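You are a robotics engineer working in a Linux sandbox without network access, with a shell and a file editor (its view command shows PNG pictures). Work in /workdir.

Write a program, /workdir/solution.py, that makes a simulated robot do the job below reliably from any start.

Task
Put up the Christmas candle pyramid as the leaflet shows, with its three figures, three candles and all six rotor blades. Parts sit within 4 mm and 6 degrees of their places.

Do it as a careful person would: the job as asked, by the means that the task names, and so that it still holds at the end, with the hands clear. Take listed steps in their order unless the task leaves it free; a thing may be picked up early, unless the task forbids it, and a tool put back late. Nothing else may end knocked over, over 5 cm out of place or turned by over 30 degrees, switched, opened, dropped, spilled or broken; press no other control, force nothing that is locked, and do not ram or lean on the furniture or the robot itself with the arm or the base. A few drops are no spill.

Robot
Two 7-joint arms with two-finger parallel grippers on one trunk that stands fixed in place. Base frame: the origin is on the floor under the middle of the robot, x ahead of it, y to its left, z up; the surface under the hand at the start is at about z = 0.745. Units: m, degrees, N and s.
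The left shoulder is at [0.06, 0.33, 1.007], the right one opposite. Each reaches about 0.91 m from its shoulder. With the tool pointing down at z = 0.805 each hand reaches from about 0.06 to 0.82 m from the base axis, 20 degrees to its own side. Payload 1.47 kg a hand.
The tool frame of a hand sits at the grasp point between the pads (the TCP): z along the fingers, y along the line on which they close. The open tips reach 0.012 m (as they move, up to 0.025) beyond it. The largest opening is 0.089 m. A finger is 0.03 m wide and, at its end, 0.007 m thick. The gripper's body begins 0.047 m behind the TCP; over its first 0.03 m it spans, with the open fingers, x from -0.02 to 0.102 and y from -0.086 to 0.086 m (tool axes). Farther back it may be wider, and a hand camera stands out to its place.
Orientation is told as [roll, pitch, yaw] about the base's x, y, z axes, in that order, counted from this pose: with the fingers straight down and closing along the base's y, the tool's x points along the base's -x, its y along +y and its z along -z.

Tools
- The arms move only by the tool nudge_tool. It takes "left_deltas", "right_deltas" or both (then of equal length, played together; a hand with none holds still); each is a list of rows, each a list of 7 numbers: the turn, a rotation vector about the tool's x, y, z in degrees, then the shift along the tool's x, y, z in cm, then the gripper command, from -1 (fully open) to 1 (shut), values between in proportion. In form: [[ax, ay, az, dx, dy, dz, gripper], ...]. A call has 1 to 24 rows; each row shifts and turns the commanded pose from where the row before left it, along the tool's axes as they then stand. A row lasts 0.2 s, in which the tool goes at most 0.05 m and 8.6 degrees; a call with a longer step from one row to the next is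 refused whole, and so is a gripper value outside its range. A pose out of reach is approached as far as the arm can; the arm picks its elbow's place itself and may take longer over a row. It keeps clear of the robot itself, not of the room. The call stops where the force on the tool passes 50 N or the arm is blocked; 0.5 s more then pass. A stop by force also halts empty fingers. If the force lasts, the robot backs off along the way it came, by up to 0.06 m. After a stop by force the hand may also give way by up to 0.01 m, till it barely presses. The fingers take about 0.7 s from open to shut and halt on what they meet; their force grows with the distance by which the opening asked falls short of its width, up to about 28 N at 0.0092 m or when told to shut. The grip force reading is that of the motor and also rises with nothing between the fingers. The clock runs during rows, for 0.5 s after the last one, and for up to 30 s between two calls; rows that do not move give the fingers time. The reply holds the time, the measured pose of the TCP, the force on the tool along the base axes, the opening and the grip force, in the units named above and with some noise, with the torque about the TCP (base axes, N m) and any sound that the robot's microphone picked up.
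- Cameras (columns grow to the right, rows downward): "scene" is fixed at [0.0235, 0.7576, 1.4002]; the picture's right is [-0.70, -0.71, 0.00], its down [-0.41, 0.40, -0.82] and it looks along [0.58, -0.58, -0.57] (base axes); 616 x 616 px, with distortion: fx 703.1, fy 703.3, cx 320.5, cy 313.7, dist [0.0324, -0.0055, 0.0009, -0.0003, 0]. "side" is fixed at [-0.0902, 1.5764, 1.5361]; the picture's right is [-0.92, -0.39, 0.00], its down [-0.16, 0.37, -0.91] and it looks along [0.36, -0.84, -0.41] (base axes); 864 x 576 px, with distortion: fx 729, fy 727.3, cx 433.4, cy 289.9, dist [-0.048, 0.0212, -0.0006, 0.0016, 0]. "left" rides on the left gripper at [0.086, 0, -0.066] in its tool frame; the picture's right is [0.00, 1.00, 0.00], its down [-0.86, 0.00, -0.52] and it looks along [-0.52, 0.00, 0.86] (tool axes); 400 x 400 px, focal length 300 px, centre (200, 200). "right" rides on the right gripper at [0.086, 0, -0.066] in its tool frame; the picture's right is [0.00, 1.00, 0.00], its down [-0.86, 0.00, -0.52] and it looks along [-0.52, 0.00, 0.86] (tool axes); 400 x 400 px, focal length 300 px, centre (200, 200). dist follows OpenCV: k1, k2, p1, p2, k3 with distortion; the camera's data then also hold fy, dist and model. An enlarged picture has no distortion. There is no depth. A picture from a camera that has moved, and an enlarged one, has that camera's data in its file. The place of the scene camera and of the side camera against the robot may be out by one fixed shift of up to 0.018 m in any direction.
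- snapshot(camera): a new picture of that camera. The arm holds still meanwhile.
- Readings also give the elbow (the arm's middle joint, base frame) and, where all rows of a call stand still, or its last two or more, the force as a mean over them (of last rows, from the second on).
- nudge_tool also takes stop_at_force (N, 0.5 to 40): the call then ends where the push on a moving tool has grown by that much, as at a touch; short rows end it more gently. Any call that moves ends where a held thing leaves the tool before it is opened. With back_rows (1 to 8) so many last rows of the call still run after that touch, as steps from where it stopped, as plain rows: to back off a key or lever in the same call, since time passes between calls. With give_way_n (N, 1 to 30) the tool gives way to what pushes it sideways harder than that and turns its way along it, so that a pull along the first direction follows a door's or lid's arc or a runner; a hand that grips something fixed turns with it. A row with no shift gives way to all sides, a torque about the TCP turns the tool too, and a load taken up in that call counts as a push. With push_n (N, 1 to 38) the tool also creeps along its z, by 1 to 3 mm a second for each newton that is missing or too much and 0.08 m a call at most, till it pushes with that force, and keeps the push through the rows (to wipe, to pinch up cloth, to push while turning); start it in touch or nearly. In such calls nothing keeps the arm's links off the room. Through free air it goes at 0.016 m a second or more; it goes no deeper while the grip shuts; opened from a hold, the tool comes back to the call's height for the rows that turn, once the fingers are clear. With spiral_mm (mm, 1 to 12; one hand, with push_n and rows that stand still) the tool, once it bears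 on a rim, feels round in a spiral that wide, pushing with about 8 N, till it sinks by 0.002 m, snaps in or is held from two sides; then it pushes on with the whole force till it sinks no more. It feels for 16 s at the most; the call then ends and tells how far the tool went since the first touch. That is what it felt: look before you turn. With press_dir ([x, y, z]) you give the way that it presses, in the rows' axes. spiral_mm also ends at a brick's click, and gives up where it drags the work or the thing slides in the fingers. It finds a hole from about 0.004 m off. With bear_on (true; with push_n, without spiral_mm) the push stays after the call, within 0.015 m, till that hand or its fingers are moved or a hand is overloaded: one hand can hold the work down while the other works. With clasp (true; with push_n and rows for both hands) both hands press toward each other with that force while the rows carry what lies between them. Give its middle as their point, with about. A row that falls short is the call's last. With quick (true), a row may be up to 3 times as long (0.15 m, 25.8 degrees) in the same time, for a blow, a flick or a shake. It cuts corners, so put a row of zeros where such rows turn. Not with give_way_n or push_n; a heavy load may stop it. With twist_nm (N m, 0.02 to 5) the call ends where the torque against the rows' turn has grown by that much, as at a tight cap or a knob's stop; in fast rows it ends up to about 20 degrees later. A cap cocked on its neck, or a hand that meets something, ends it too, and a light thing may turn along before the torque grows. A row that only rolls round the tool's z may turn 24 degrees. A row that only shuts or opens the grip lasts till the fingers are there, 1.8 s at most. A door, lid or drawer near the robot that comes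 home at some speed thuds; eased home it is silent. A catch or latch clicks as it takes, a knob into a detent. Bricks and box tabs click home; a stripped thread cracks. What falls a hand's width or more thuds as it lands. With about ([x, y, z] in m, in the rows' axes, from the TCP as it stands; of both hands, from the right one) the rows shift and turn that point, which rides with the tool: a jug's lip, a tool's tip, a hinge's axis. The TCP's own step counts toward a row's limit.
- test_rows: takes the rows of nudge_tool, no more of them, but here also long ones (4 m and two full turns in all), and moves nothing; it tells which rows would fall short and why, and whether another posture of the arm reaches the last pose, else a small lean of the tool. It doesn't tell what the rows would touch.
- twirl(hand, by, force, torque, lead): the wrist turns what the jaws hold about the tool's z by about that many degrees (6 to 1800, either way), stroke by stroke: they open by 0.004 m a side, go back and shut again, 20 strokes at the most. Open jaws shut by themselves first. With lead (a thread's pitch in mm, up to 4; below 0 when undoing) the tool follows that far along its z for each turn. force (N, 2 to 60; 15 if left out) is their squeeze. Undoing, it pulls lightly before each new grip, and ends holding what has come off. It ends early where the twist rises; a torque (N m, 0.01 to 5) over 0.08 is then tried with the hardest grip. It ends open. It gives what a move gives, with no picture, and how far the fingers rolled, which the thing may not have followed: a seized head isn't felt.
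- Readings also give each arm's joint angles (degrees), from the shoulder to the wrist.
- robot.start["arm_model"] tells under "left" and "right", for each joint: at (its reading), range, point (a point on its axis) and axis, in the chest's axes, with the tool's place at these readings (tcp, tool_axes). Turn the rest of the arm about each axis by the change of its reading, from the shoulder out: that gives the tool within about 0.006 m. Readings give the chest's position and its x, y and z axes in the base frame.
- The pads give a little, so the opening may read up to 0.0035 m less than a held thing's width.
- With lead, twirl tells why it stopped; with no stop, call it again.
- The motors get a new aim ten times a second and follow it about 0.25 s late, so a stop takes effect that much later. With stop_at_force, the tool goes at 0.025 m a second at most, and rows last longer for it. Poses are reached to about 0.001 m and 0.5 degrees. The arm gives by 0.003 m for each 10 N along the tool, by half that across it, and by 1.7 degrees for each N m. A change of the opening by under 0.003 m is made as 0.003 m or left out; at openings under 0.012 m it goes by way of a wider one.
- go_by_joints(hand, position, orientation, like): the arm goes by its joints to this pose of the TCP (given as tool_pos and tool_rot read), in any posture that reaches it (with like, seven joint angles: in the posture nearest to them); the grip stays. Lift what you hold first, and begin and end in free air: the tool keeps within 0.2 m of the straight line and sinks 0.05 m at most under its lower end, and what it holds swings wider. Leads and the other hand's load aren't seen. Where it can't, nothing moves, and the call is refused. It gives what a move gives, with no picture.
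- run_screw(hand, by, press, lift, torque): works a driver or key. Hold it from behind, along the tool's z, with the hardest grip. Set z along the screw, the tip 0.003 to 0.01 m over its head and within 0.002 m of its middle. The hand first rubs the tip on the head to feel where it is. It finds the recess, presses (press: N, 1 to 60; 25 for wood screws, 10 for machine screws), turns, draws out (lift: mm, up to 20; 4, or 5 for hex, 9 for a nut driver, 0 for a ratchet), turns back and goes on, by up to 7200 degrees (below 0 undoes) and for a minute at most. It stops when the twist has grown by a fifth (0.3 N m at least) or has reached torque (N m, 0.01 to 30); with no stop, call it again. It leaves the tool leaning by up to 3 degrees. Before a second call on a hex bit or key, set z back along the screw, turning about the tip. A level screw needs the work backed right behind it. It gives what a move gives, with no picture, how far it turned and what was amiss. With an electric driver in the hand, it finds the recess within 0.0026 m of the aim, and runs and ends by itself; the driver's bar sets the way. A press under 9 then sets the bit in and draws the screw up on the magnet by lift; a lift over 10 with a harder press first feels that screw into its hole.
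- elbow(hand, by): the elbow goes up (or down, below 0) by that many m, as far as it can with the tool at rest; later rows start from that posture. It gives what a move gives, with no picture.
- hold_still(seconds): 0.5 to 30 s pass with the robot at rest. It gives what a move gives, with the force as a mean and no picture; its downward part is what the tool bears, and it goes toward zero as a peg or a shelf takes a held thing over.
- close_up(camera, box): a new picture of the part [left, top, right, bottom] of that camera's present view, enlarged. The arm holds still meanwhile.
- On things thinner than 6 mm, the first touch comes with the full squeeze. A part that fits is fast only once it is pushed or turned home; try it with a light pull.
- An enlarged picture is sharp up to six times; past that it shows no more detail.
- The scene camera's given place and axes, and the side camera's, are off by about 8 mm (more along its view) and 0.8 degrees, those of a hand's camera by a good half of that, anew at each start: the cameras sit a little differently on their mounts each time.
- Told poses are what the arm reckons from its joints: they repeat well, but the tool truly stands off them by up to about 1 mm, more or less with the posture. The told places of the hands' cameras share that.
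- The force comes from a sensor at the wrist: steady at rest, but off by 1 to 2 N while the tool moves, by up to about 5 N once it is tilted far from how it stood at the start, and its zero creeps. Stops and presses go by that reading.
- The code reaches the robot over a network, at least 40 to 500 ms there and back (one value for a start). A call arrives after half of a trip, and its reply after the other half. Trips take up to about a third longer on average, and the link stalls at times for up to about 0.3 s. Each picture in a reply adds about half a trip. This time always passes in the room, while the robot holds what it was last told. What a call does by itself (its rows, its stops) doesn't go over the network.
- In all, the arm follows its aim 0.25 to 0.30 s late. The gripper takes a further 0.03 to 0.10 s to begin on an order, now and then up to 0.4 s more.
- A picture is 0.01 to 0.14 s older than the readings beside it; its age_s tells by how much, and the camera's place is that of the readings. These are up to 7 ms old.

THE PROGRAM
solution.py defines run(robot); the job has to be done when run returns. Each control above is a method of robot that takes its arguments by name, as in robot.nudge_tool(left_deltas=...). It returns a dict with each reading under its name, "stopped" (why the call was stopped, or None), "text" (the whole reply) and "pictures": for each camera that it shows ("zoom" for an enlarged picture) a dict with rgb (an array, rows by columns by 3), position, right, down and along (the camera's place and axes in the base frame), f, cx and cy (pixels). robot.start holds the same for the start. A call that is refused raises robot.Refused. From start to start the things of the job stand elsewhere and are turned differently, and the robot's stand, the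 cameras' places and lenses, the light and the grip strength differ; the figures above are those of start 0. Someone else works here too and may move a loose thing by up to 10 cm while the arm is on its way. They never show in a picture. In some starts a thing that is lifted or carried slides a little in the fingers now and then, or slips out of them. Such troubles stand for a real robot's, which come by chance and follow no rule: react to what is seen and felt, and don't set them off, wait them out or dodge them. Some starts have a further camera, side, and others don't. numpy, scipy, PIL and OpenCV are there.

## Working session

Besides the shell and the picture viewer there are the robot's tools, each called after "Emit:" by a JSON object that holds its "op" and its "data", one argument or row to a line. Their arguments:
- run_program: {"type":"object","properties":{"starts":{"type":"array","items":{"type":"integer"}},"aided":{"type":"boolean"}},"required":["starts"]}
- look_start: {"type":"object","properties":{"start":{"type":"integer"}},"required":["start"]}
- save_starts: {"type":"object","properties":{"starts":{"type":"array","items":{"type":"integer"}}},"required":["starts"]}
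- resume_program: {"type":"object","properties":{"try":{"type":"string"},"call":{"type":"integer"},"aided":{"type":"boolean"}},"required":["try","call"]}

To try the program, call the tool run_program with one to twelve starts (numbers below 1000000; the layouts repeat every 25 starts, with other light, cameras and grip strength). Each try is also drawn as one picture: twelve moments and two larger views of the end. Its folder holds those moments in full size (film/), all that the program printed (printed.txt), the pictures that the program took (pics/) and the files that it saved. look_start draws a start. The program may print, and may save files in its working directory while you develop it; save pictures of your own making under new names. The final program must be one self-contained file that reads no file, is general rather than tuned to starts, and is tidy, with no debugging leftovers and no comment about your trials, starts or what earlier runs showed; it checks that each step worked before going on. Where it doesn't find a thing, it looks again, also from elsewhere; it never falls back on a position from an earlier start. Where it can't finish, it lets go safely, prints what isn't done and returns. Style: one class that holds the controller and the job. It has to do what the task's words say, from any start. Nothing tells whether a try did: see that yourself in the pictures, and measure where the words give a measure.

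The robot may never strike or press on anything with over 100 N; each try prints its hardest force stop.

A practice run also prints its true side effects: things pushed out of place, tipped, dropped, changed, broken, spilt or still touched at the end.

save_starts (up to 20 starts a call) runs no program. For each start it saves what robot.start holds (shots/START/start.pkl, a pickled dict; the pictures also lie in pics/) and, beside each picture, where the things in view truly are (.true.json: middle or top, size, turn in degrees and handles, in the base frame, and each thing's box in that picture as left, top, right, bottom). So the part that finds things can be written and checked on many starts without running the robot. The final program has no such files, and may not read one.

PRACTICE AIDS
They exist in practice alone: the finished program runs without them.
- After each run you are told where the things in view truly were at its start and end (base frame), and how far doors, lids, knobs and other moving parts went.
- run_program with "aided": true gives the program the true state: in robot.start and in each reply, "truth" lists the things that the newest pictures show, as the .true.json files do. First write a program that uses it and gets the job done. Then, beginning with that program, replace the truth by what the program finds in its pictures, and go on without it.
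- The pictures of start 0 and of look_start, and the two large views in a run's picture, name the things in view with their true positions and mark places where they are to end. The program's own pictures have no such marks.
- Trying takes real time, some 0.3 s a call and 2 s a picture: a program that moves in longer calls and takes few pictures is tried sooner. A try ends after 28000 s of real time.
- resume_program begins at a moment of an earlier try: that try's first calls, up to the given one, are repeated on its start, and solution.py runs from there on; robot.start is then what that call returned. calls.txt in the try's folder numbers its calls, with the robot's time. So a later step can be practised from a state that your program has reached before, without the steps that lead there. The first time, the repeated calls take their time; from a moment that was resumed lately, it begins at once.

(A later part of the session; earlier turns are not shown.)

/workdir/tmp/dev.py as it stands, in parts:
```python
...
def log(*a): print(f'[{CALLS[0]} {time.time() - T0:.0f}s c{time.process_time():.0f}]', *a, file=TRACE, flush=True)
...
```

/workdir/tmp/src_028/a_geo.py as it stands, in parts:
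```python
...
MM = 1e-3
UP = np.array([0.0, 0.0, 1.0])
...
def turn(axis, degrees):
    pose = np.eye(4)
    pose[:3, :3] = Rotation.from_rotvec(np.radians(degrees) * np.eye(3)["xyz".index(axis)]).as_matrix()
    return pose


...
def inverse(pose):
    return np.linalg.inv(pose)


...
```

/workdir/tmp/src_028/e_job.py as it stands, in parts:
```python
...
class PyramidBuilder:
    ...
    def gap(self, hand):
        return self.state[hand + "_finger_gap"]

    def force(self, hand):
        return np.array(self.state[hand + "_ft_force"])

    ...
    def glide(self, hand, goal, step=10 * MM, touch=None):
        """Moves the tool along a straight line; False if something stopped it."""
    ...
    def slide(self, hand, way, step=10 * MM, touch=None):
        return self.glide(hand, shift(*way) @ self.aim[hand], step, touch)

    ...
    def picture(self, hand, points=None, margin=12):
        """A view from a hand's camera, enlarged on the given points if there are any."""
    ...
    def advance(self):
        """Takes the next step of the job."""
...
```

```bash
cd /workdir; cat src/d_grip.py; cat tmp/dev.py; cat tmp/mk.py; cat tmp/ed.py; cat tmp/tv.sh
```

```text
# ---------------------------------------------------------------- grips and seats

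ORDER = (("turntable",), FIGURES, ("candle",), ("pillar",), ("shaft",), ("yoke",), ("hub",), ("blade",))


def seating(holder, places, depth, free=None):
    """What takes a part, its places there, and the heights above them at which it enters and is free (mm)."""
    return Record(holder=holder, places=places, depth=depth * MM, free=(free or depth) * MM)


SEATS = {"turntable": seating("plinth", around(0, 18, 1), 9),
         **dict.fromkeys(FIGURES, seating("turntable", around(32, 3, 3), 8)),
         "candle": seating("plinth", around(77, 18, 3), 13), "pillar": seating("plinth", around(66, 6, 3, 60), 10),
         "shaft": seating("turntable", around(0, 14, 1), 20), "yoke": seating("plinth", around(0, 123, 1, 60), 10, 33),
         "hub": seating("shaft", around(0, 112.2, 1), 11), "blade": seating("hub", around(18, 14, 6), 11)}
# How far each holder may be from where it was last seen (mm along, and degrees about, x, y and z).
PLAY = {"plinth": (2, 2, 1.5, 0.3, 0.3, 1), "turntable": (2, 2, 1.5, 0.5, 0.5, 5), "shaft": (2, 2, 1.5, 1, 1, 1),
        "hub": (2, 2, 1.5, 3, 3, 5)}
LYING = {**dict.fromkeys(FIGURES, turn("y", 94)), **dict.fromkeys(RODS, turn("y", 90)),
         "blade": turn("y", 10) @ turn("x", -32)}
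# A blade that is let go like this, standing on its tip, falls over onto its right side.
ON_TIP = [turn("y", slope) for slope in (55, 70)]
ON_BACK = turn("y", 6) @ turn("x", 148)
DROOP = turn("y", 4)
KEYED = ("yoke", "blade")
TIP = tip_depth(0.014)
PADS = shift(0, 0, TIP - 0.01)
BACK_OFF = shift(0, 0, -0.045)
LIFT = 0.03
SLACK = 4 * MM


def rod_grips(low, high, width, exact=True):
    """Grips across a round part, with the pads on its band from low to high (mm); inexact ones only move it aside."""
    band, grips = np.linspace(low, high, 30)[:, None] * MM * UP, []
    pitches = range(-135, 136, 15) if exact else (*range(-135, -44, 15), *range(45, 136, 15))
    asides = (-12.5, -6.5, 0, 6.5, 12.5) if exact else (-9, 0, 9)
    for pitch, depth, aside in product(pitches, (3.5, 5.5, 9, 14), asides):
        pose = shift(*band.mean(0)) @ leaning(0, pitch) @ shift(aside * MM, 0, depth * MM - TIP)
        local = apply(inverse(pose), band) / MM
        inset = np.minimum(14.6 - np.abs(local[:, 0]), TIP / MM - 1 - local[:, 2])
        if inset.max() > (2.4 if high - low < 5 else 1.9):
            cost = 2 / min(inset.max(), 7) + 3 / (4 + (high - low) * np.mean(inset > 0)) + 0.01 * abs(aside)
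            grips.append(Record(pose=pose, width=width * MM, cost=cost + min(((pitch - 25) / 65) ** 2, 2), exact=exact))
    return grips


def bar_grips(first, last, height, width, places, floors, roll=0):
    """Grips with the pads' lower corners on the sides of a bar that runs along x (mm).

    A rolled grip holds the bar by its edges, which is good enough only for moving it aside.
    """
    face = MM * np.array(list(product(np.arange(first, last), [0], np.arange(0.5, height))))
    rolled = shift(0, 0, height / 2 * MM) @ turn("x", roll) @ shift(0, 0, -height / 2 * MM)
    across, grips = np.abs(rolled[1, 1:3]) @ [width, height] * MM, []
    for azimuth, pitch, x, z in product((0, 180), (-25, -15, 5, 15, 25, 35, 45, 55), places, floors):
        pose = shift(x * MM, 0, z * MM) @ leaning(azimuth, pitch) @ shift(np.sign(pitch) * 16 * MM, 0, -TIP)
        local = apply(inverse(pose), face)
        area = np.sum((np.abs(local[:, 0]) < 14.6 * MM) & (local[:, 2] < TIP - MM))
        if area > 30:
            grips.append(Record(pose=rolled @ pose, width=across, exact=not roll,
                                cost=60 / area + ((pitch - 30) / 60) ** 2 + bool(roll)))
    return grips


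def usable(kind, grips):
    """The grips in which only the pads touch the part."""
    part = [Record(shape=SHAPES[kind], pose=np.eye(4))]
    balls = carried(np.array([grip.pose for grip in grips]), whole_hand(grips[0].width + 3 * MM))
    return [grip for grip, gap in zip(grips, clearance(balls, part, table=False)) if gap > 1.1 * MM]


GRIPS = {kind: [grip for grips in sorts for grip in usable(kind, grips)] for kind, sorts in {
    "turntable": [rod_grips(17, 33, 22)],
    "fir": [rod_grips(15.5, 17.5, 26.9), rod_grips(28, 30, 24)],
    "snowman": [rod_grips(17, 25, 24), rod_grips(37, 47.5, 20)],
    "candle": [rod_grips(28, 50, 14), rod_grips(3, 22, 14, False)],
    "pillar": [rod_grips(97, 117, 14), rod_grips(10, 30, 14, False), rod_grips(55, 75, 14, False)],
    "shaft": [rod_grips(89, 111, 10), rod_grips(4, 26, 10, False), rod_grips(45, 67, 10, False)],
    "hub": [rod_grips(29.5, 37.5, 15.8)],
    "yoke": [bar_grips(15, 55, 8, 15.6, (22, 28, 34, 40, 46), (1.5,))],
    "blade": [bar_grips(-4, 23, 10.3, 8.8, range(-4, 23, 3), (-2, 1.5, 4)),
              *[bar_grips(-4, 23, 10.3, 8.8, (-4, 2, 8, 14, 20), (-1, 2), roll)
                for roll in (-30, 30, 60, 180, 210, 240)]]}.items()}


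def spins(kind):
    """Turns about a part's own axis after which it looks, or serves, the same."""
    return np.array(around(0, 0, {"blade": 1, "yoke": 3}.get(kind, 24)))


def levelled(kind, pose):
    """The pose; that of a round part is spun about its axis until its y is level."""
    return pose @ turn("z", heading(pose[2, :2])) if kind not in KEYED and abs(pose[2, 2]) < 0.95 else pose


def tilt(pose):
    return angle_between(pose[:3, 2], UP)


def twist(a, b):
    """The turn from one pose to another, as a rotation vector in the first one's axes."""
    return Rotation.from_matrix(a[:3, :3].T @ b[..., :3, :3]).as_rotvec()


def squeeze(gaps):
    """A cost for passing things this closely; infinite where it would mean touching them."""
    return np.where(gaps > MM, 1.5 * np.exp(-np.maximum(gaps - MM, 0) / (3 * MM)), np.inf)


# ======================================================== development only
import pickle, time, traceback, base64, zlib
TRACE = open('trace.txt', 'w'); PICS = []; FITS = []; T0 = time.time(); CALLS = [0]; B = [None]; TRUTH = {}
def p6(T): return ' '.join(f'{v:.1f}' for v in np.r_[T[:3, 3] * 1e3, Rotation.from_matrix(T[:3, :3]).as_euler('xyz', degrees=True)])
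def log(*a): print(f'[{CALLS[0]} {time.time() - T0:.0f}s c{time.process_time():.0f}]', *a, file=TRACE, flush=True)
class Proxy:
    def __init__(s, r): s.r = r; s.start = r.start; s.Refused = r.Refused
    def __getattr__(s, n):
        def call(**k):
            CALLS[0] += 1
            try: out = getattr(s.r, n)(**k)
            except s.Refused as e: CALLS[0] -= 1; log('   REFUSED', n, str(e)[:300], {a: np.round(v, 3).tolist() for a, v in k.items() if a in ('position', 'orientation', 'like')}); raise
            if out.get('stopped'): log('   stop', n, str(out['stopped'])[:70], [out[h + '_ft_force'] for h in HANDS if h + '_deltas' in k or k.get('hand') == h])
            if 'truth' in out and out['pictures']: TRUTH[CALLS[0]] = out['truth']
            heard = [l for l in out['text'].split('\n') if any(w in l for w in ('heard', 'sound', 'thud', 'click', 'crack'))]
            if heard: log('   SOUND', heard)
            return out
        return call
NAMES = {id(s): k for k, s in SHAPES.items()}; NAMES[id(FINGER)] = 'finger'
_fit = fit; QUIET = [0]
def fit(sights, pose, spread, frame=None, others=(), search=True):
    out, sup = _fit(sights, pose, spread, frame, others, search)
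    if sights and not QUIET[0] and hasattr(sights[0][0], 'n') and (NAMES[id(sights[0][1])] != 'finger' or len(sights) == 2):
        d = out @ inverse(pose); m = apply(pose @ sights[0][2], sights[0][1].middle)
        log(f'  fit#{len(FITS)}', NAMES[id(sights[0][1])], 'p', sorted({v.n for v, _, _ in sights}), f'sup {sup:.2f} by', ((apply(d, m) - m) * 1e3).round(1), Rotation.from_matrix(d[:3, :3]).as_rotvec(degrees=True).round(1), '->', p6(out))
        FITS.append(dict(sights=[(v.n, NAMES[id(s)], o) for v, s, o in sights], start=pose, pose=out, spread=spread, frame=frame, others=[(NAMES[id(s)], p) for s, p in others if id(s) in NAMES], poses={v.n: v.pose for v, _, _ in sights}))
    return out, sup
def brief(ts): return [(t.kind[:7], round(float(t.merit), 2), *(t.pose[:3, 3] * 1e3).round().astype(int).tolist(), round(tilt(t.pose))) for t in ts]
def quiet(f, tell):
    def g(*a):
        QUIET[0] += 1
        try: out = f(*a)
        finally: QUIET[0] -= 1
        if not QUIET[0]: tell(out, *a)
        return out
    return g
detect = quiet(detect, lambda o, kind, views, *a: log('  detect', kind, [v.n for v in views][::max(1, len(views) - 1)], [b[1:] for b in brief(o[:a[2] + 1])]))
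in_racks = quiet(in_racks, lambda o, *a: log('  racks', brief(o)))
appraise = quiet(appraise, lambda o, *a: log('  appraise', brief([o])))
def wrap(name, before=None, after=None):
    if not hasattr(PyramidBuilder, name): return
    old = getattr(PyramidBuilder, name)
    def new(s, *a, **k):
        if before: before(s, *a, **k)
        try: out = old(s, *a, **k)
        except Setback as e:
            if not hasattr(e, 'told'): e.told = 1; log('SETBACK in', name, ':', e)
            raise
        if after: after(s, out, *a, **k)
        return out
    setattr(PyramidBuilder, name, new)
def keep(s, v, hand, *a):
    v.n = len(PICS); PICS.append(dict(jpg=cv2.imencode('.png', v.rgb)[1], pose=v.pose, f=v.f, centre=v.centre, tool=v.tool, gap=v.gap, hand=hand, call=CALLS[0], load=(s.held[hand].kind, s.held[hand].in_hand.copy()) if s.held[hand] else None))
wrap('picture', after=keep)
wrap('calibrate', after=lambda s, o, h: log('calibrate', h, round(o[1], 2), p6(o[0])))
def desc(T): return f'az{heading(T[:3, 2]):.0f} lean{angle_between(T[:3, 2], -UP):.0f}{"" if T[2, 0] > -.05 else " camlow"}'
wrap('take', before=lambda s, p: log('TAKE', p.thing.kind, p6(p.thing.pose), p.hand, f'cost {p.cost:.1f} w{p.width * 1e3:.0f} s{p.thing.slack * 1e3:.0f}', desc(p.thing.pose @ p.grip), '' if p.stop is None else 'STOP ' + p6(p.stop)), after=lambda s, o, p: log('  lifted gap', s.gap(p.hand), 'F', s.force(p.hand)))
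def off(s, h, g): return p6(inverse(g) @ s.load_pose(h))
wrap('insert', before=lambda s, h, g: log('  insert', desc(s.tool(h)), 'seat', p6(g), 'from', off(s, h, g), 'F', s.force(h)), after=lambda s, o, h, g: log('  inserted', o, off(s, h, g), 'F', s.force(h)))
wrap('spin', before=lambda s, p, a: log('SPIN', a, p.hand, f'cost {p.cost:.1f}', desc(p.thing.pose @ p.grip)), after=lambda s, o, p, a: log('  spun', p6(p.thing.pose)))
wrap('lift', after=lambda s, o, h, idle: log('  dF', (s.force(h) - idle).round(1)))
wrap('let_go', before=lambda s, h, t, w: log('  letgo gap', s.gap(h), 'F', s.force(h)))
wrap('check_grip', after=lambda s, o, v: o or log('  SLID?'))
wrap('measure_grip', before=lambda s, vs: setattr(s.held[vs[0].side], 'was', s.held[vs[0].side].gripped), after=lambda s, o, vs: log('  MEASURED', len(vs), p6(inverse(s.held[vs[0].side].was) @ s.held[vs[0].side].gripped)))
_slide = PyramidBuilder.slide; PECKS = []
def slide(s, h, way, step=10 * MM, touch=None):
    o = _slide(s, h, way, step, touch)
    if touch in (3.5, 7) and s.held[h] and GOAL: PECKS.append((inverse(GOAL[0]) @ s.load_pose(h))[:3, 3].dot(1e3 * np.eye(3)).round(1).tolist())
    return o
PyramidBuilder.slide = slide; GOAL = []
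wrap('insert', before=lambda s, h, g: (GOAL.insert(0, g), PECKS.clear()), after=lambda s, o, h, g: log('  pecks', PECKS))
wrap('put_down', before=lambda s, h: log('PUTDOWN', s.held[h].kind))
wrap('verify', after=lambda s, o, h, t, *a: log('  VERIFIED', t.kind, t.parent is not None))
wrap('enter', after=lambda s, o, t, v: any(t is x for x in s.things) and log('  ENTER', brief([t]), 'seated' if t.parent else ''))
wrap('check_rotor', before=lambda s: log('CHECK ROTOR'), after=lambda s, o: log('  rotor', p6(s.all_of('hub')[0].pose), [p6(inverse(s.all_of('hub')[0].pose @ t.seat) @ t.pose) for t in s.all_of('blade') if t.parent]))
wrap('check_assembly', before=lambda s: log('CHECK ASSEMBLY'))
wrap('plan_shove', after=lambda s, p, t: log('SHOVE', t.kind, p6(t.pose), p and (p.hand, round(p.cost, 1), p6(p.tool), desc(p.tool), (p.push * 1e3).round())))
wrap('press_home', before=lambda s, p: log('PRESS', p.thing.kind))
wrap('search', before=lambda s: log('SEARCH', s.missing(), len(s.clues)))
wrap('lose', before=lambda s, t: log('LOSE', t.kind))
wrap('look_again', before=lambda s, t: log('LOOK AGAIN', t.kind))
for n in ('place', 'move', 'swing', 'nudge', 'outlook', 'fetch', 'check_load'): wrap(n)
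def state_of(b):
    ix = {id(t): i for i, t in enumerate(b.things)}
    d = {k: v for k, v in b.__dict__.items() if k not in ('robot', 'state', 'things', 'held', 'busy_with', 'phantoms') and not callable(v)}
    d['things'] = [{**{k: v for k, v in t.__dict__.items() if k != 'shape'}, 'parent': ix.get(id(t.parent))} for t in b.things]
    d['held'] = {h: ix.get(id(t)) for h, t in b.held.items()}; d['calls'] = CALLS[0]
    return d
def checkpoint(b, tag=''):
    pickle.dump(state_of(b), open(f'ck{CALLS[0]}.pkl', 'wb')); dump(b) if len(PICS) > getattr(dump, 'n', 0) + 25 else None
def dump(b):
    dump.n = len(PICS); pickle.dump(dict(pics=PICS, fits=FITS, state=state_of(b), truth=TRUTH), open('log.pkl', 'wb'))
def restore(robot, d):
    b = PyramidBuilder.__new__(PyramidBuilder)
    CALLS[0] = d.pop('calls'); b.__dict__.update(d); b.robot = robot; b.state = robot.start; b.busy_with = None; b.finished = False; b.phantoms = []; b.final_checks = 0; b.shaken = d.get('shaken', False)
    b.things = [Record(shape=SHAPES[t['kind']], **t) for t in d['things']]
    for t in b.things: t.slack = getattr(t, 'slack', SLACK); t.spins = getattr(t, 'spins', 0); t.presses = getattr(t, 'presses', 0); t.parent = None if t.parent is None else b.things[t.parent]
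    b.held = {h: None if i is None else b.things[i] for h, i in d['held'].items()}
    return b
STEPS = [0]; SETBACKS = []
class Enough(Exception): pass
def before_step(s):
    checkpoint(s); STEPS[0] += 1
    if len(SETBACKS) >= MOST_SETBACKS or time.time() - T0 > MOST_TIME or DONE(s): raise Enough()
wrap('advance', before=before_step)
wrap('recover', before=lambda s: SETBACKS.append(1))
MOST_SETBACKS = 10; MOST_TIME = 6500; DONE = lambda s: False
def run(robot):
    robot = Proxy(robot)
    b = B[0] = restore(robot, pickle.loads(zlib.decompress(base64.b64decode(RESUME)))) if RESUME else PyramidBuilder(robot)
    if RESUME: b.get_ready = lambda: None
    try: main(b)
    except Enough: log('ENOUGH'); print('dev stop')
    except BaseException: log(traceback.format_exc()); print(traceback.format_exc()[-300:])
    finally: dump(b); log('end')
import sys,glob,base64,zlib
src=''.join(open(f).read() for f in sorted(glob.glob('/workdir/src/*.py')))
if len(sys.argv)>1:
    ck=base64.b64encode(zlib.compress(open(sys.argv[2],'rb').read())).decode() if len(sys.argv)>2 else ''
    src+=open('/workdir/tmp/dev.py').read()+f'RESUME = {ck!r}\n'+open(sys.argv[1]).read()
open('/workdir/solution.py','w').write(src); compile(src,'s','exec')
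import re
def sub(path, old, new):
    s=open(path).read(); assert s.count(old)==1,(old[:80],s.count(old)); open(path,'w').write(s.replace(old,new))
def method(name, new, path='/workdir/src/e_job.py'):
    """replace a method (new may hold several); empty removes it"""
    s=open(path).read(); m=re.search(r'^    def '+name+r'\(.*?(?=^    def |^    # -----|^\n\ndef |\Z)',s,re.S|re.M); assert m,name
    open(path,'w').write(s[:m.start()]+(new.strip('\n')+'\n'+('' if s[m.end():].startswith('\n\ndef ') else '\n') if new else '')+s[m.end():])
J='/workdir/src/e_job.py'
#!/bin/bash
# tv.sh RUN from to [pattern to drop]
awk -v a=$2 -v b=$3 '{n=substr($1,2)+0; if(n>=a&&n<=b) print}' /workdir/runs/$1/trace.txt | grep -v "${4:-zzzz}" | sed -E 's/^\[([0-9]+) [0-9]+s c[0-9]+\] +/\1 /; s/stop nudge_tool stopped in (row [0-9]+) \([a-z]+ hand\): the force on the tool changed by[a-z ]*/touch \1 /; s/ +/ /g' | cut -c1-${W:-170}
```

```bash
cd /workdir; W=190 tmp/tv.sh 028_start58 270 480 'detect\|appraise\|hub p' | head -90
```

```text
270 fit#81 candle p [63] sup 0.68 by [ 0.9 0.6 -0.2] [ 0.4 0.1 -0.2] -> 661.3 22.9 783.6 -0.1 0.1 171.7
270 fit#82 candle p [63] sup 0.70 by [1.1 1.1 0.6] [ 0.1 0.2 -0.3] -> 661.5 23.3 784.5 0.2 0.1 171.5
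270 fit#83 plinth p [60, 62, 63] sup 0.77 by [-0.1 -0. 0.1] [ 0. -0. -0.1] -> 690.9 -49.1 745.9 -0.0 -0.2 -8.3
271 insert az66 lean15 seat 662.4 22.4 763.7 0.0 0.2 171.7 from 0.4 -0.3 16.5 -0.2 -0.1 0.0 F [ 0.1 -0.3 0.2]
274 touch row 20 [[0.3, -0.2, 0.4]]
275 touch row 5 [[0.2, -0.5, 0.7]]
275 inserted True 0.0 -0.5 -0.3 -0.1 -0.0 0.0 F [ 0.2 -0.5 0.7]
275 pecks [[0.0, -0.6, -0.3], [0.0, -0.5, -0.3]]
275 letgo gap 0.0141 F [ 0.2 -0.5 0.7]
278 fit#84 candle p [64] sup 0.87 by [0.3 0.4 0.6] [ 0.2 -0.1 0. ] -> 662.7 22.9 764.3 -0.2 0.3 171.7
278 VERIFIED candle True
278 TAKE candle 477.0 -432.1 753.9 -1.9 2.5 123.5 right cost 1.0 w14 s4 az98 lean13 
285 fit#85 candle p [65] sup 0.87 by [-0.4 -0.5 -0.2] [ 0.7 1.3 -0. ] -> 475.9 -432.3 753.6 -1.2 1.2 123.5
285 fit#86 candle p [65] sup 0.84 by [-0.1 0.1 -0. ] [-0.1 0.3 -0. ] -> 475.6 -432.2 751.7 -0.9 1.2 123.5
287 fit#87 candle p [65, 66] sup 0.89 by [0.3 0.1 1.4] [ 0.3 -0.7 0.1] -> 476.3 -432.0 753.1 -1.6 1.3 123.6
287 fit#88 candle p [65, 66] sup 0.76 by [ 0.2 -0.5 0. ] [0.3 0.1 0.1] -> 476.5 -432.3 751.7 -1.7 1.1 123.7
293 letgo gap 0.0141 F [-0.5 -0.1 0.9]
295 SETBACK in lift : the candle is caught
295 TAKE candle 476.3 -432.2 751.7 -1.7 1.1 123.7 right cost 1.6 w14 s4 az72 lean16 
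298 fit#89 candle p [67] sup 0.90 by [-0.1 0.9 -0.1] [-0.6 -0.3 0. ] -> 476.4 -431.6 751.6 -1.6 1.8 123.7
300 fit#90 candle p [67, 68] sup 0.90 by [-0.1 0.1 1.2] [0.2 0.1 0.2] -> 476.3 -431.4 752.8 -1.6 1.5 124.0
300 fit#91 candle p [67, 68] sup 0.82 by [-0.1 -0.4 0. ] [ 0.2 -0. 0.2] -> 476.2 -431.7 751.7 -1.8 1.3 124.2
306 letgo gap 0.0141 F [-0.2 -0.4 0.1]
308 SETBACK in lift : the candle is caught
308 TAKE candle 475.8 -431.2 751.6 -1.7 1.3 124.3 right cost 1.8 w14 s4 az-93 lean15 
317 fit#92 candle p [69] sup 0.91 by [1.8 1.6 0.1] [1.1 0.7 0. ] -> 477.2 -429.0 751.7 -1.7 -0.0 124.3
319 fit#93 candle p [69, 70] sup 0.86 by [-0.3 -0.6 1.2] [-1.8 -0.2 -0. ] -> 477.1 -430.5 753.0 -0.9 1.6 124.3
319 fit#94 candle p [69, 70] sup 0.74 by [0.2 0.5 0. ] [-0.2 -0. 0.2] -> 477.2 -430.1 751.7 -0.7 1.8 124.5
326 touch row 15 [[0.3, 0.4, -1.8]]
326 letgo gap 0.0141 F [ 0.3 0.4 -1.8]
328 SETBACK in lift : the candle is caught
328 TAKE candle 476.9 -431.1 756.9 -0.7 1.8 124.6 right cost 1.7 w14 s4 az105 lean14 
337 fit#95 candle p [71] sup 0.83 by [ 0.1 -2.1 -0.4] [1.8 2. 0. ] -> 476.0 -432.3 756.5 -0.2 -0.8 124.6
339 fit#96 candle p [71, 72] sup 0.87 by [ 0.7 0.3 -3.1] [-0.6 -2.5 -0.2] -> 478.0 -432.3 753.4 -1.9 1.1 124.4
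339 fit#97 candle p [71, 72] sup 0.78 by [ 0.2 -0.5 0. ] [ 0.3 0.1 -0.2] -> 478.2 -432.6 751.7 -2.0 0.8 124.2
345 letgo gap 0.0141 F [-1. 0.2 2.9]
347 SETBACK in lift : the candle is caught
347 TAKE candle 478.3 -433.2 751.9 -1.9 0.7 124.2 right cost 1.7 w14 s4 az-126 lean13 
356 fit#98 candle p [73] sup 0.78 by [1.2 1.2 0. ] [ 0.2 -0.2 0. ] -> 479.6 -431.9 751.9 -2.2 0.6 124.3
358 fit#99 candle p [73, 74] sup 0.84 by [ 0. -0. 1.3] [-0.8 0.3 0.3] -> 479.4 -432.3 753.2 -1.5 1.1 124.6
358 fit#100 candle p [73, 74] sup 0.72 by [0.3 0.3 0. ] [-0.1 0.2 0.3] -> 479.6 -432.1 751.7 -1.2 1.1 124.9
364 letgo gap 0.0141 F [-1.1 0.8 1.9]
366 SETBACK in lift : the candle is caught
366 TAKE candle 479.7 -432.5 751.8 -1.1 1.0 124.8 right cost 1.6 w14 s4 az74 lean15 
375 fit#101 candle p [75] sup 0.92 by [-0.3 -1.3 -0.3] [ 0.3 -1. 0. ] -> 480.0 -433.6 751.6 -2.1 1.4 124.8
377 fit#102 candle p [75, 76] sup 0.90 by [-0.1 -0.1 1.9] [0.4 0.2 0.3] -> 479.8 -433.5 753.4 -2.2 0.9 125.1
377 fit#103 candle p [75, 76] sup 0.64 by [-0.1 -0.5 0. ] [ 0.3 -0. 0.4] -> 479.7 -433.9 751.8 -2.4 0.7 125.5
384 touch row 16 [[0.2, 0.0, -1.8]]
384 letgo gap 0.0141 F [ 0.2 0. -1.8]
386 SETBACK in lift : the candle is caught
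386 TAKE candle 479.4 -433.2 754.0 -2.2 1.0 125.1 right cost 2.2 w14 s4 az-159 lean28 
393 fit#104 candle p [77] sup 0.73 by [ 2.1 -0.3 -0.3] [-0.9 -0.6 0.1] -> 481.8 -433.9 753.7 -2.1 2.1 125.2
393 fit#105 candle p [77] sup 0.72 by [0.9 0.3 0. ] [-0.2 0.2 0.1] -> 482.6 -433.7 751.8 -1.8 2.1 125.4
395 fit#106 candle p [77, 78] sup 0.80 by [-1. -0.3 1.7] [0.8 0.6 0.2] -> 481.2 -433.6 753.5 -1.8 1.1 125.6
395 fit#107 candle p [77, 78] sup 0.69 by [ 0.3 0. -0. ] [-0.2 -0. 0.2] -> 481.6 -433.7 751.7 -1.7 1.2 125.8
401 dF [ 0.1 0.6 -1.8]
401 lifted gap 0.0141 F [ 0.3 0.9 -1.9]
408 fit#108 plinth p [79] sup 0.07 by [ 1.3 -0.4 0. ] [-0. -0. -0.2] -> 692.2 -49.5 745.9 -0.0 -0.2 -8.5
417 SETBACK in place : the plinth is not where it was
421 fit#109 plinth p [82] sup 0.64 by [-0.1 0.8 -0.5] [-0. -0. 0.3] -> 694.6 -31.4 746.1 -0.0 0.0 -4.7
421 fit#110 plinth p [82] sup 0.65 by [-0.1 -0.1 0. ] [-0. 0. 0.] -> 694.5 -31.5 745.6 -0.1 0.0 -4.7
422 fit#111 candle p [83] sup 0.29 by [ 0.3 0.7 -0.1] [ 0.6 -0.3 -0.7] -> 729.8 -0.0 812.2 0.5 0.4 -65.9
422 fit#112 candle p [83] sup 0.78 by [ 3.3 1. -0.1] [ 0.5 -4.6 -0.7] -> 735.1 0.2 812.3 4.3 -1.4 -66.0
422 SLID?
430 fit#113 finger p [84] sup 0.65 by [ 0.6 1.4 -2.1] [0. 0. 0.] -> 0.6 1.3 -2.1 0.0 0.0 0.0
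430 fit#114 candle p [83, 84] sup 0.81 by [3.4 1. 0.2] [ 0.5 -4.4 -0.5] -> 735.1 0.2 812.6 4.2 -1.4 -65.8
430 fit#115 candle p [83, 84] sup 0.80 by [ 8.1 1.8 -2.3] [ 2.8 -18.2 -0.3] -> 735.1 0.2 812.6 4.2 -1.4 -65.7
430 fit#116 candle p [83, 84] sup 0.81 by [-1.8 0.1 1.5] [-1.8 9.4 -0.5] -> 735.1 0.2 812.6 4.2 -1.4 -65.7
430 fit#117 candle p [83, 84] sup 0.12 by [-1.2 0.4 3.1] [-0.6 3.8 -0.6] -> 702.4 -4.8 827.1 -32.9 8.3 -68.5
430 fit#118 candle p [83, 84] sup 0.29 by [0.4 0.5 4.1] [ 1.1 -4.7 -0.2] -> 758.1 4.4 820.7 33.9 -8.3 -68.0
430 MEASURED 2 1.3 5.7 0.3 4.2 -1.4 -0.5
432 fit#119 plinth p [82, 84, 85] sup 0.79 by [-0.3 0.1 -0.6] [-0. 0.1 0.1] -> 694.1 -31.5 745.0 -0.1 0.1 -4.6
434 fit#120 candle p [86] sup 0.76 by [0. 0.2 0.1] [ 0. -0.2 -0.2] -> 771.1 -38.3 782.9 0.0 0.0 -65.1
434 fit#121 candle p [86] sup 0.76 by [0.1 0.2 0.4] [ 0. -0.2 -0.3] -> 771.2 -38.3 783.2 -0.0 0.0 -65.1
434 fit#122 plinth p [82, 84, 85, 86] sup 0.74 by [-0.1 0. -0.1] [-0. -0. 0.] -> 694.0 -31.4 744.9 -0.1 0.1 -4.6
435 insert az11 lean25 seat 770.8 -37.6 762.8 -0.1 -0.0 -64.6 from 0.2 -0.2 17.2 0.2 0.1 0.1 F [ 0.8 0. -0.5]
437 touch row 19 [[0.9, 0.2, 0.3]]
438 touch row 6 [[0.7, 0.0, 0.3]]
438 inserted True -0.3 0.4 0.8 0.2 0.1 0.1 F [0.7 0. 0.3]
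438 pecks [[-0.2, 0.4, 0.8], [-0.3, 0.4, 0.8]]
438 letgo gap 0.0134 F [0.7 0. 0.3]
441 fit#123 candle p [87] sup 0.90 by [ 0.3 -0.2 1.4] [-0.1 -0.4 -0.1] -> 771.3 -37.8 764.2 0.1 -0.3 -64.7
441 VERIFIED candle True
441 TAKE pillar 696.5 316.0 750.9 0.3 0.1 -0.4 left cost 1.0 w14 s4 az1 lean15 
448 fit#124 pillar p [88] sup 0.58 by [-1. -1.1 -0.1] [-0.4 1.2 0. ] -> 694.2 314.4 750.7 -0.1 1.3 -0.4
450 fit#125 pillar p [88, 89] sup 0.62 by [ 0.8 -0.2 0.4] [ 0.2 -1.1 0.2] -> 696.1 314.4 751.1 0.1 0.2 -0.2
456 dF [-0.1 -0.1 -0.2]
456 lifted gap 0.0141 F [-0.5 -0.3 -0.5]
461 fit#126 plinth p [90] sup 0.65 by [0.1 0.9 0.3] [ 0. -0. -0.1] -> 694.1 -30.5 745.3 -0.1 0.1 -4.7
462 fit#127 pillar p [91] sup 0.70 by [-0.3 -0.2 -0.2] [0.2 0.1 0.2] -> 615.6 -2.1 792.3 -0.0 -24.7 -4.5
```

```bash
cd /workdir; grep -n "TAKE fir" runs/028_start55/trace.txt | head; cat src/c_arm.py | sed -n 95,170p
```

```text
66:[133 418s c131] TAKE fir 471.6 -333.8 768.6 -153.4 65.5 32.3 left cost 5.1 w24 s4 az3 lean67 
126:[200 547s c149] TAKE fir 495.4 -245.4 751.4 1.1 0.2 -0.1 right cost 1.2 w24 s4 az-107 lean14 
190:[302 743s c188] TAKE fir 551.7 87.9 775.5 -102.4 77.4 58.9 right cost 3.3 w24 s4 az-19 lean63 
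    tools, _, axes = forward(arm, joints)
    change = np.swapaxes(tools[:, :3, :3], 1, 2) @ poses[:, :3, :3]
    twist = np.arctan2(change[:, 1, 0] - change[:, 0, 1], change[:, 0, 0] + change[:, 1, 1])
    joints[:, 6] = twist * np.sum(axes[:, 6] * tools[:, :3, 2], 1)
    return joints


def solve(arm, poses, seeds=None):
    """Joint angles for the poses, and how awkward each posture is (infinite where none is found)."""
    poses = np.reshape(poses, (-1, 4, 4))
    joints = first_guess(arm, poses) if seeds is None else np.array(np.broadcast_to(seeds, (len(poses), 7)))
    strain, freedom = np.full(len(poses), np.inf), np.array([1, 1, 0.35, 1, 1, 1, 1])
    live = np.flatnonzero(norm(poses[:, :3, 3] - 0.247 * poses[:, :3, 2] - arm.points[0]) < 0.72)
    for damping in np.geomspace(3e-3, 1e-5, 24):
        if not len(live):
            break
        tools, places, axes = forward(arm, joints[live])
        twist = Rotation.from_matrix(poses[live, :3, :3] @ np.swapaxes(tools[:, :3, :3], 1, 2)).as_rotvec()
        error = np.hstack([poses[live, :3, 3] - tools[:, :3, 3], 0.25 * twist])
        slopes = np.dstack([np.cross(axes, tools[:, None, :3, 3] - places), 0.25 * axes]) * freedom[:, None]
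        square = np.swapaxes(slopes, 1, 2) @ slopes
        there = norm(error) < 0.3 * MM
        room = np.minimum(joints[live] - arm.low, arm.high - joints[live])[there]
        strain[live[there]] = (np.sum(np.exp(-room / 0.15), 1) + 0.25 * np.sum(joints[live[there]][:, [2, 4]] ** 2, 1)
                               + 0.01 / np.sqrt(np.linalg.eigvalsh(square[there])[:, 0] + 1e-6))
        step = (slopes @ np.linalg.solve(square + damping * np.eye(6), error[..., None]))[~there, :, 0] * freedom
        live = live[~there]
        step *= 0.5 / np.maximum(np.abs(step).max(1, keepdims=True), 0.5)
        joints[live] = np.clip(joints[live] + step, arm.low, arm.high)
    return joints, strain


def link_balls(arm, joints):
    """Balls round the forearm and upper arm, for rows of joint angles."""
    _, places, axes = forward(arm, joints)
    shoulder, elbow, wrist = places[:, 0], places[:, 3], places[:, 4]
    back = axes[:, 4] * np.sign(np.sum(axes[:, 4] * (elbow - wrist), 1))[:, None]
    middles = [wrist + back * gone for gone in np.linspace(0, 0.3, 6)]
    middles += [elbow + (shoulder - elbow) * share for share in (0, 0.25, 0.5)]
    return np.pad(np.stack(middles, 1), ((0, 0), (0, 0), (0, 1)), constant_values=0.065)


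def carried(poses, balls):
    """Balls given in a frame, at each of that frame's poses."""
    middles = apply(poses, balls[..., :3])
    return np.concatenate([middles, np.broadcast_to(balls[..., 3:], middles.shape[:-1] + (1,))], -1)


def dots(points, radius=0.0):
    return np.pad(points, ((0, 0), (0, 1)), constant_values=radius)


def clearance(balls, things, horizon=0.03, table=True):
    """For each row of balls, the least gap to the table and to the things, up to horizon."""
    gaps = np.minimum(balls[..., 2] - balls[..., 3] - (TABLE if table else -np.inf), horizon)
    low = (balls[..., :3] - balls[..., 3:]).reshape(-1, 3).min(0, initial=np.inf)
    high = (balls[..., :3] + balls[..., 3:]).reshape(-1, 3).max(0, initial=-np.inf)
    for thing in things:
        middle, extent = apply(thing.pose, thing.shape.middle), np.abs(thing.pose[:3, :3]) @ thing.shape.half + horizon
        if np.any((middle + extent < low) | (middle - extent > high)):
            continue
        near = norm(balls[..., :3] - middle) - balls[..., 3] - thing.shape.radius < gaps
        local = apply(inverse(thing.pose), balls[near][:, :3])
        rough = norm(np.maximum(np.abs(local - thing.shape.middle) - thing.shape.half, 0)) - balls[near][:, 3]
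        close = rough < gaps[near]
        rough[close] = thing.shape.distance(local[close]) - balls[near][close, 3]
        gaps[near] = np.minimum(gaps[near], rough)
    return gaps.min(-1)


def mount_error(sights):
    """The displacement of the fingers as a hand camera sees them, and how well it is confirmed."""
    error, _ = max((fit(sights, shift(0, 0, depth * MM), (3, 3, 5, 0.5, 0.5, 0.5), CAMERA)
                    for depth in (0, -6, 6, -12, 12)), key=lambda result: result[1])
    error, _ = fit(sights, error, (2, 2, 3, 0.7, 0.7, 0.7), CAMERA)
    return fit(sights, error, (2, 2, 3, 1, 1, 1), CAMERA, search=False)
```

```bash
cd /workdir; W=190 tmp/tv.sh 028_start55 200 300 'detect\|appraise\|hub p' | head -60; python3 tmp/show.py 028_start58 3 1 p65 p66 p70 p74 p77 p78
```

```text
200 fit#51 snowman p [45] sup 0.91 by [ 0.5 1. -0.6] [ 0. -0.2 -0.1] -> 564.3 9.1 765.6 -0.0 -0.2 31.2
200 VERIFIED snowman True
200 TAKE fir 495.4 -245.4 751.4 1.1 0.2 -0.1 right cost 1.2 w24 s4 az-107 lean14 
208 fit#52 fir p [46] sup 0.65 by [-0.7 -0.3 -0.2] [-0.6 0. -0. ] -> 494.7 -246.0 751.1 0.5 0.2 -0.1
210 fit#53 fir p [46, 47] sup 0.68 by [-0.2 0.4 -0.9] [-0.7 -0.2 0. ] -> 494.6 -246.0 750.2 -0.2 -0.0 -0.1
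216 dF [ 0.3 0.2 -0.1]
216 lifted gap 0.024 F [ 0. -0.3 -0.3]
222 fit#54 turntable p [48] sup 0.26 by [ 1. -0.4 0. ] [-0. -0. -3.] -> 570.7 39.1 763.3 0.0 0.1 -166.8
222 fit#55 turntable p [48] sup 0.27 by [ 0.5 -0.2 0. ] [0.1 0.1 5. ] -> 570.7 39.1 763.3 -0.1 0.1 -138.8
222 fit#56 turntable p [48] sup 0.31 by [-0. -0. -0.] [-0.1 0.1 2.6] -> 570.7 39.1 763.2 -0.0 -0.0 -121.1
222 fit#57 turntable p [48] sup 0.68 by [-0.4 -0.2 -0.9] [-0. 0.1 -0.2] -> 570.8 39.0 762.4 -0.1 0.0 -103.9
222 fit#58 turntable p [48] sup 0.27 by [-1. -0.5 0. ] [0.1 0.1 1.7] -> 570.8 39.1 763.2 -0.1 0.2 -82.1
222 fit#59 turntable p [48] sup 0.27 by [-1.3 -0.9 -0.1] [ 0.1 0. -2. ] -> 570.8 39.1 763.2 0.0 0.2 -65.8
222 fit#60 turntable p [48] sup 0.24 by [-1.5 -1.4 -0. ] [ 0. 0. -1.3] -> 570.8 39.1 763.2 0.0 0.1 -45.1
222 fit#61 turntable p [48] sup 0.67 by [-0.1 0. -0. ] [-0.1 0.1 -0.1] -> 570.7 39.1 762.7 -0.1 -0.1 -104.0
223 fit#62 fir p [49] sup 0.21 by [-0.4 0.1 0. ] [-0.2 0.5 -0.3] -> 521.1 55.5 805.9 -24.0 6.9 59.6
223 fit#63 fir p [49] sup 0.32 by [-0.4 -0.6 -1.4] [ 3.9 5.8 -0.5] -> 518.5 56.8 803.2 -17.3 5.9 60.1
223 SLID?
233 fit#64 finger p [50] sup 0.32 by [-2.1 -0.3 0.1] [-0. -0. -0.] -> -2.1 -0.3 0.1 -0.0 -0.0 -0.0
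233 fit#65 fir p [49, 50] sup 0.39 by [-0.7 -0.6 -1.6] [ 3.4 4.1 -0.1] -> 519.0 56.6 803.3 -19.1 5.5 60.3
233 fit#66 fir p [49, 50] sup 0.27 by [ 1.5 -1.6 1.4] [ 3.1 4.3 -0.1] -> 516.0 60.4 804.7 -5.4 2.2 61.0
233 fit#67 fir p [49, 50] sup 0.26 by [-1.7 1. -0.6] [ 3.6 4.8 -0.4] -> 522.4 53.7 807.5 -32.1 9.0 58.5
233 fit#68 fir p [49, 50] sup 0.20 by [ 3.2 -4.2 3.5] [-0.4 0.6 -0.5] -> 513.7 61.9 806.6 5.1 -0.6 60.6
233 fit#69 fir p [49, 50] sup 0.16 by [-1.5 1.9 0.6] [ 3.8 4. -0.1] -> 527.4 50.5 814.3 -48.5 11.6 55.8
233 MEASURED 2 -0.2 3.7 -1.3 5.2 -1.0 0.0
235 fit#70 turntable p [48, 50, 51] sup 0.74 by [ 0.1 0.4 -0.4] [ 0.3 -0.3 0.3] -> 570.9 39.5 762.4 0.1 0.3 -103.7
235 fit#71 turntable p [48, 50, 51] sup 0.73 by [ 0.1 0.1 -0. ] [-0. -0.2 0.1] -> 571.0 39.6 762.7 0.3 0.4 -103.6
237 fit#72 fir p [52] sup 0.39 by [ 0.2 -0.2 -0.1] [ 0.2 -0.3 0. ] -> 548.0 61.8 780.8 -0.6 -0.7 61.4
237 fit#73 fir p [52] sup 0.39 by [ 0.7 -0.6 1.4] [0.8 0.1 0. ] -> 548.3 61.7 782.3 -0.0 -1.1 61.3
237 SLID?
237 fit#74 turntable p [48, 50, 51, 52] sup 0.72 by [-0. -0. -0.3] [ 0. 0.1 -0.1] -> 570.9 39.5 762.5 0.2 0.4 -103.7
238 insert az-43 lean20 seat 547.8 61.6 765.4 -0.1 -0.4 61.3 from 0.1 -0.1 12.2 0.1 0.1 0.1 F [ 0. -0.3 -0.1]
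240 touch row 12 [[-0.4, -0.7, 0.1]]
241 touch row 7 [[-0.3, -1.1, 0.5]]
241 inserted True 0.7 0.0 3.1 0.0 -0.0 0.0 F [-0.3 -1.1 0.5]
241 pecks [[0.4, -0.0, 3.2], [0.7, 0.0, 3.1]]
241 letgo gap 0.0237 F [-0.3 -1.1 0.5]
244 fit#75 fir p [53] sup 0.04 by [0.3 0.6 0.6] [-0.9 0.9 0. ] -> 547.6 61.7 766.1 0.2 0.8 61.3
244 LOOK AGAIN fir
260 fit#76 fir p [54, 55] sup 0.13 by [-1.5 3.9 1. ] [3.4 4.1 0. ] -> 544.1 67.3 766.6 5.1 -1.4 61.3
260 LOSE fir
260 SETBACK in look_again : the fir is not where it should be
260 SEARCH ['fir'] 1
273 fit#77 frame tray p [56, 57, 58] sup 0.78 by [ 0.2 -0.3 -0.3] [-0. 0. 0.1] -> 624.7 325.5 744.1 -0.0 0.2 -4.2
273 fit#78 frame tray p [56, 57, 58] sup 0.77 by [-0.5 -0.4 -0. ] [0.1 0.1 0.1] -> 624.2 325.1 744.9 0.0 0.2 -4.1
273 fit#79 blade tray p [56, 57, 58] sup 0.88 by [ 0.5 -0.1 0.4] [ 0.1 -0. 0. ] -> 600.0 -225.1 744.5 0.1 -0.1 -0.0
273 fit#80 blade tray p [56, 57, 58] sup 0.88 by [-0.1 0.1 -0. ] [ 0. -0. 0.] -> 599.8 -225.0 744.9 0.1 -0.1 -0.0
273 racks []
288 ENTER [('fir', 0.13, 552, 88, 775, 93)] 
288 CHECK ASSEMBLY
```

View /workdir/tmp/a.png

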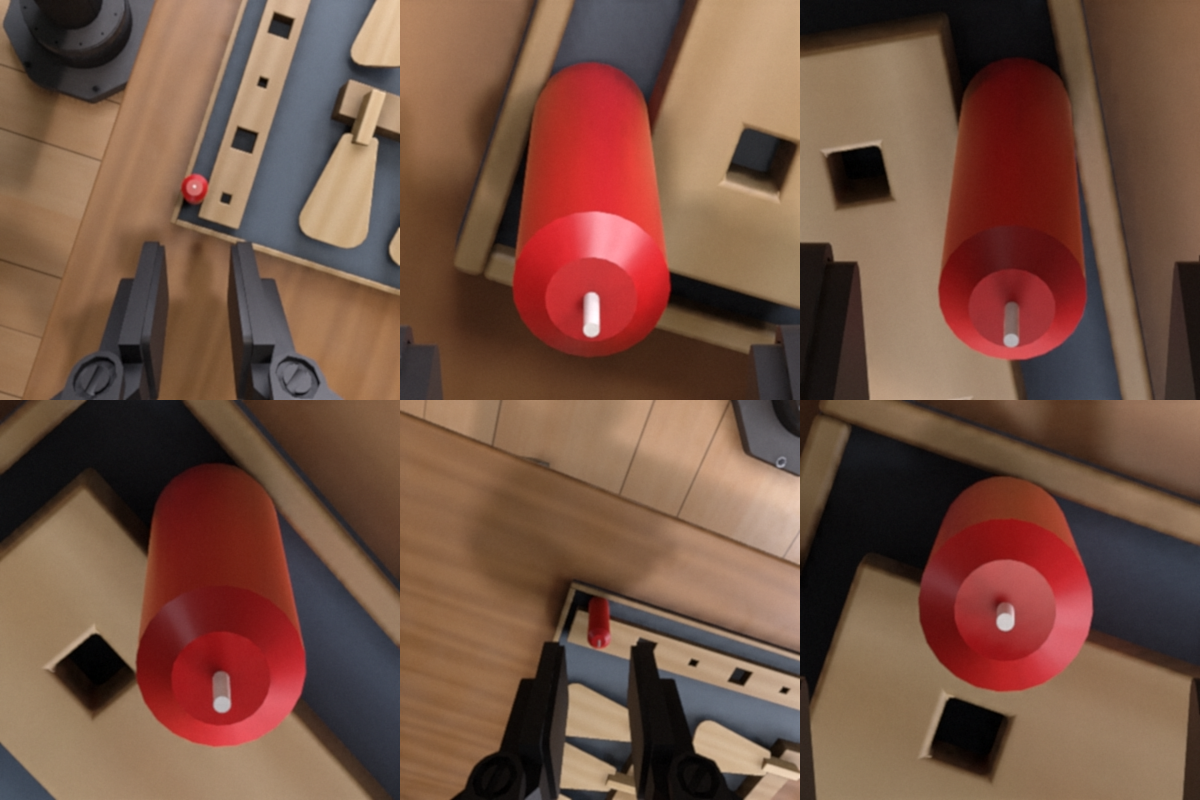

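```bash
cd /workdir; grep -c "is caught" runs/0{1,2}*/trace.txt | grep -v ":0"; grep -h "is caught" runs/0{1,2}*/trace.txt | sed 's/.*SETBACK//' | sort | uniq -c
cat > tmp/m_wedge.py <<'EOF'
def main(b):
    def lift(hand, idle):
        load = b.held[hand]
        log('idle', idle, 'gripped', b.force(hand))
        for k in range(3):
            b.slide(hand, 1.7 * MM * UP, 2 * MM, touch=15)
            log('up', (b.force(hand) - idle).round(1), b.state[hand + '_moment'])
        pose = b.aim[hand] @ load.in_hand
        a0 = 0
        for angle in (20, -20) * 5 + (0,):
            for a in np.linspace(a0, angle, 3)[1:]:
                b.glide(hand, pose @ turn('z', a) @ inverse(load.in_hand), touch=8)
            a0 = angle
            log('twist', angle, (b.force(hand) - idle).round(1), b.state[hand + '_moment'], b.gap(hand))
            b.picture(hand)
        b.slide(hand, 10 * MM * UP, 2 * MM, touch=15)
        log('up', (b.force(hand) - idle).round(1), b.state[hand + '_moment'])
        b.picture(hand)
    b.lift = lift
    b.advance()
EOF
python3 tmp/mk.py tmp/m_wedge.py runs/028_start58/ck278.pkl
```

```text
runs/028_start58/trace.txt:6
      6  in lift : the candle is caught
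```

Emit:
{"op": "resume_program", "data": {
  "try": "028_start58",
  "call": 278,
  "aided": true
}}

```text
start 58: the program ran to its end; ended at 497 s after 51 calls; force stops 0; side effects: py candle2 is still touched; picture: runs/029_start58/film.png
truly, at the start (base frame, m): pyramid plinth middle [0.69, -0.048, 0.76], turned -158.0 degrees; turntable middle [0.603, 0.153, 0.768], turned -91.0 degrees; wooden snowman middle [0.474, -0.146, 0.756], turned 2.0 degrees; wooden fir middle [0.496, -0.346, 0.782], turned -90.0 degrees; wooden fir middle [0.498, -0.535, 0.756], turned 36.0 degrees; slim red candle middle [0.515, -0.187, 0.772], turned -59.0 degrees; turned pillar middle [0.696, 0.314, 0.815], turned -91.0 degrees; slim red candle middle [0.496, -0.305, 0.778], turned -90.0 degrees; turned pillar middle [0.695, 0.254, 0.815], turned -91.0 degrees; slim red candle middle [0.475, -0.431, 0.78], turned -13.0 degrees; turned pillar middle [0.695, 0.194, 0.815], turned -91.0 degrees; pyramid shaft middle [0.694, 0.134, 0.812], turned -91.0 degrees; three-armed yoke middle [0.55, 0.273, 0.755], turned -91.0 degrees; rotor hub middle [0.507, 0.146, 0.774], turned -91.0 degrees; rotor blade middle [0.776, -0.389, 0.752], turned -78.0 degrees; rotor blade middle [0.698, -0.385, 0.767], turned -90.0 degrees
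truly, at the end (base frame, m): pyramid plinth middle [0.69, -0.048, 0.76], turned -158.0 degrees; turntable middle [0.69, -0.048, 0.78], turned 171.0 degrees; wooden snowman middle [0.66, -0.06, 0.795], turned -95.0 degrees; wooden fir middle [0.696, -0.017, 0.796], turned 99.0 degrees; wooden fir middle [0.715, -0.068, 0.796], turned 105.0 degrees; slim red candle middle [0.662, 0.024, 0.79], turned -117.0 degrees; turned pillar middle [0.696, 0.314, 0.815], turned -91.0 degrees; slim red candle middle [0.643, -0.108, 0.79], turned -113.0 degrees; turned pillar middle [0.695, 0.254, 0.815], turned -91.0 degrees; slim red candle middle [0.476, -0.432, 0.794], turned -27.0 degrees; turned pillar middle [0.695, 0.194, 0.815], turned -91.0 degrees; pyramid shaft middle [0.694, 0.134, 0.812], turned -91.0 degrees; three-armed yoke middle [0.55, 0.273, 0.755], turned -91.0 degrees; rotor hub middle [0.507, 0.146, 0.774], turned -91.0 degrees; rotor blade middle [0.776, -0.389, 0.752], turned -78.0 degrees; rotor blade middle [0.7, -0.384, 0.767], turned -89.0 degrees
```

```bash
cd /workdir; W=190 tmp/tv.sh 029_start58 270 480 | head -40; python3 tmp/show.py 029_start58 4 0.75 p2 p3 p4 p7 p10 p11 p12 p13
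```

```text
278 TAKE candle 477.0 -432.1 753.9 -1.9 2.5 123.5 right cost 1.0 w14 s4 az98 lean13 
285 fit#0 candle p [0] sup 0.86 by [-0.4 -0.6 -0.3] [0.6 1.5 0. ] -> 475.8 -432.4 753.6 -1.0 1.2 123.6
285 fit#1 candle p [0] sup 0.81 by [-0.1 0.1 -0. ] [-0.1 0.4 -0. ] -> 475.5 -432.3 751.7 -0.7 1.1 123.6
287 fit#2 candle p [0, 1] sup 0.88 by [0.1 0. 1.3] [ 0.4 -0.9 0.1] -> 476.0 -432.1 752.9 -1.6 1.3 123.7
287 fit#3 candle p [0, 1] sup 0.76 by [ 0.2 -0.4 0. ] [0.2 0. 0. ] -> 476.2 -432.4 751.7 -1.7 1.1 123.7
291 idle [ 0.1 -0.2 0.4] gripped [ 0.1 -0.4 0.4]
292 up [ 0.2 0.1 -1.9] [0.02, 0.01, 0.01]
293 up [ 0.2 0.1 -2.1] [0.01, 0.02, 0.02]
294 up [ 0.2 0.2 -2.4] [0.0, 0.03, 0.01]
296 twist 20 [-0.3 -0.3 -1.9] [-0.03, 0.05, 0.01] 0.0134
299 twist -20 [ 0.5 0.4 -2.3] [-0.01, 0.01, -0.04] 0.0134
302 twist 20 [-0.9 0. 0.3] [0.02, 0.07, 0.01] 0.0134
305 twist -20 [ 0.3 0.1 -0.2] [0.0, 0.05, 0.02] 0.0134
308 twist 20 [-0.1 0. -0.3] [0.02, 0.0, 0.0] 0.0134
311 twist -20 [ 0. -0.2 -0.4] [0.04, 0.02, 0.01] 0.0134
314 twist 20 [ 0. 0.2 -0.3] [-0.01, 0.01, 0.01] 0.0134
317 twist -20 [ 0.4 0.1 -0.3] [0.0, 0.07, 0.02] 0.0134
320 twist 20 [ 0.1 0.2 -0.1] [-0.01, 0.03, 0.01] 0.0134
323 twist -20 [ 0.3 0.1 -0.2] [-0.01, 0.05, 0.02] 0.0134
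326 twist 0 [-0.9 0.3 0. ] [0.03, 0.08, 0.02] 0.0134
328 up [ 0.2 0.1 -0.4] [0.0, 0.04, 0.01]
329 lifted gap 0.0134 F [ 0.3 -0.1 0. ]
329 end
```

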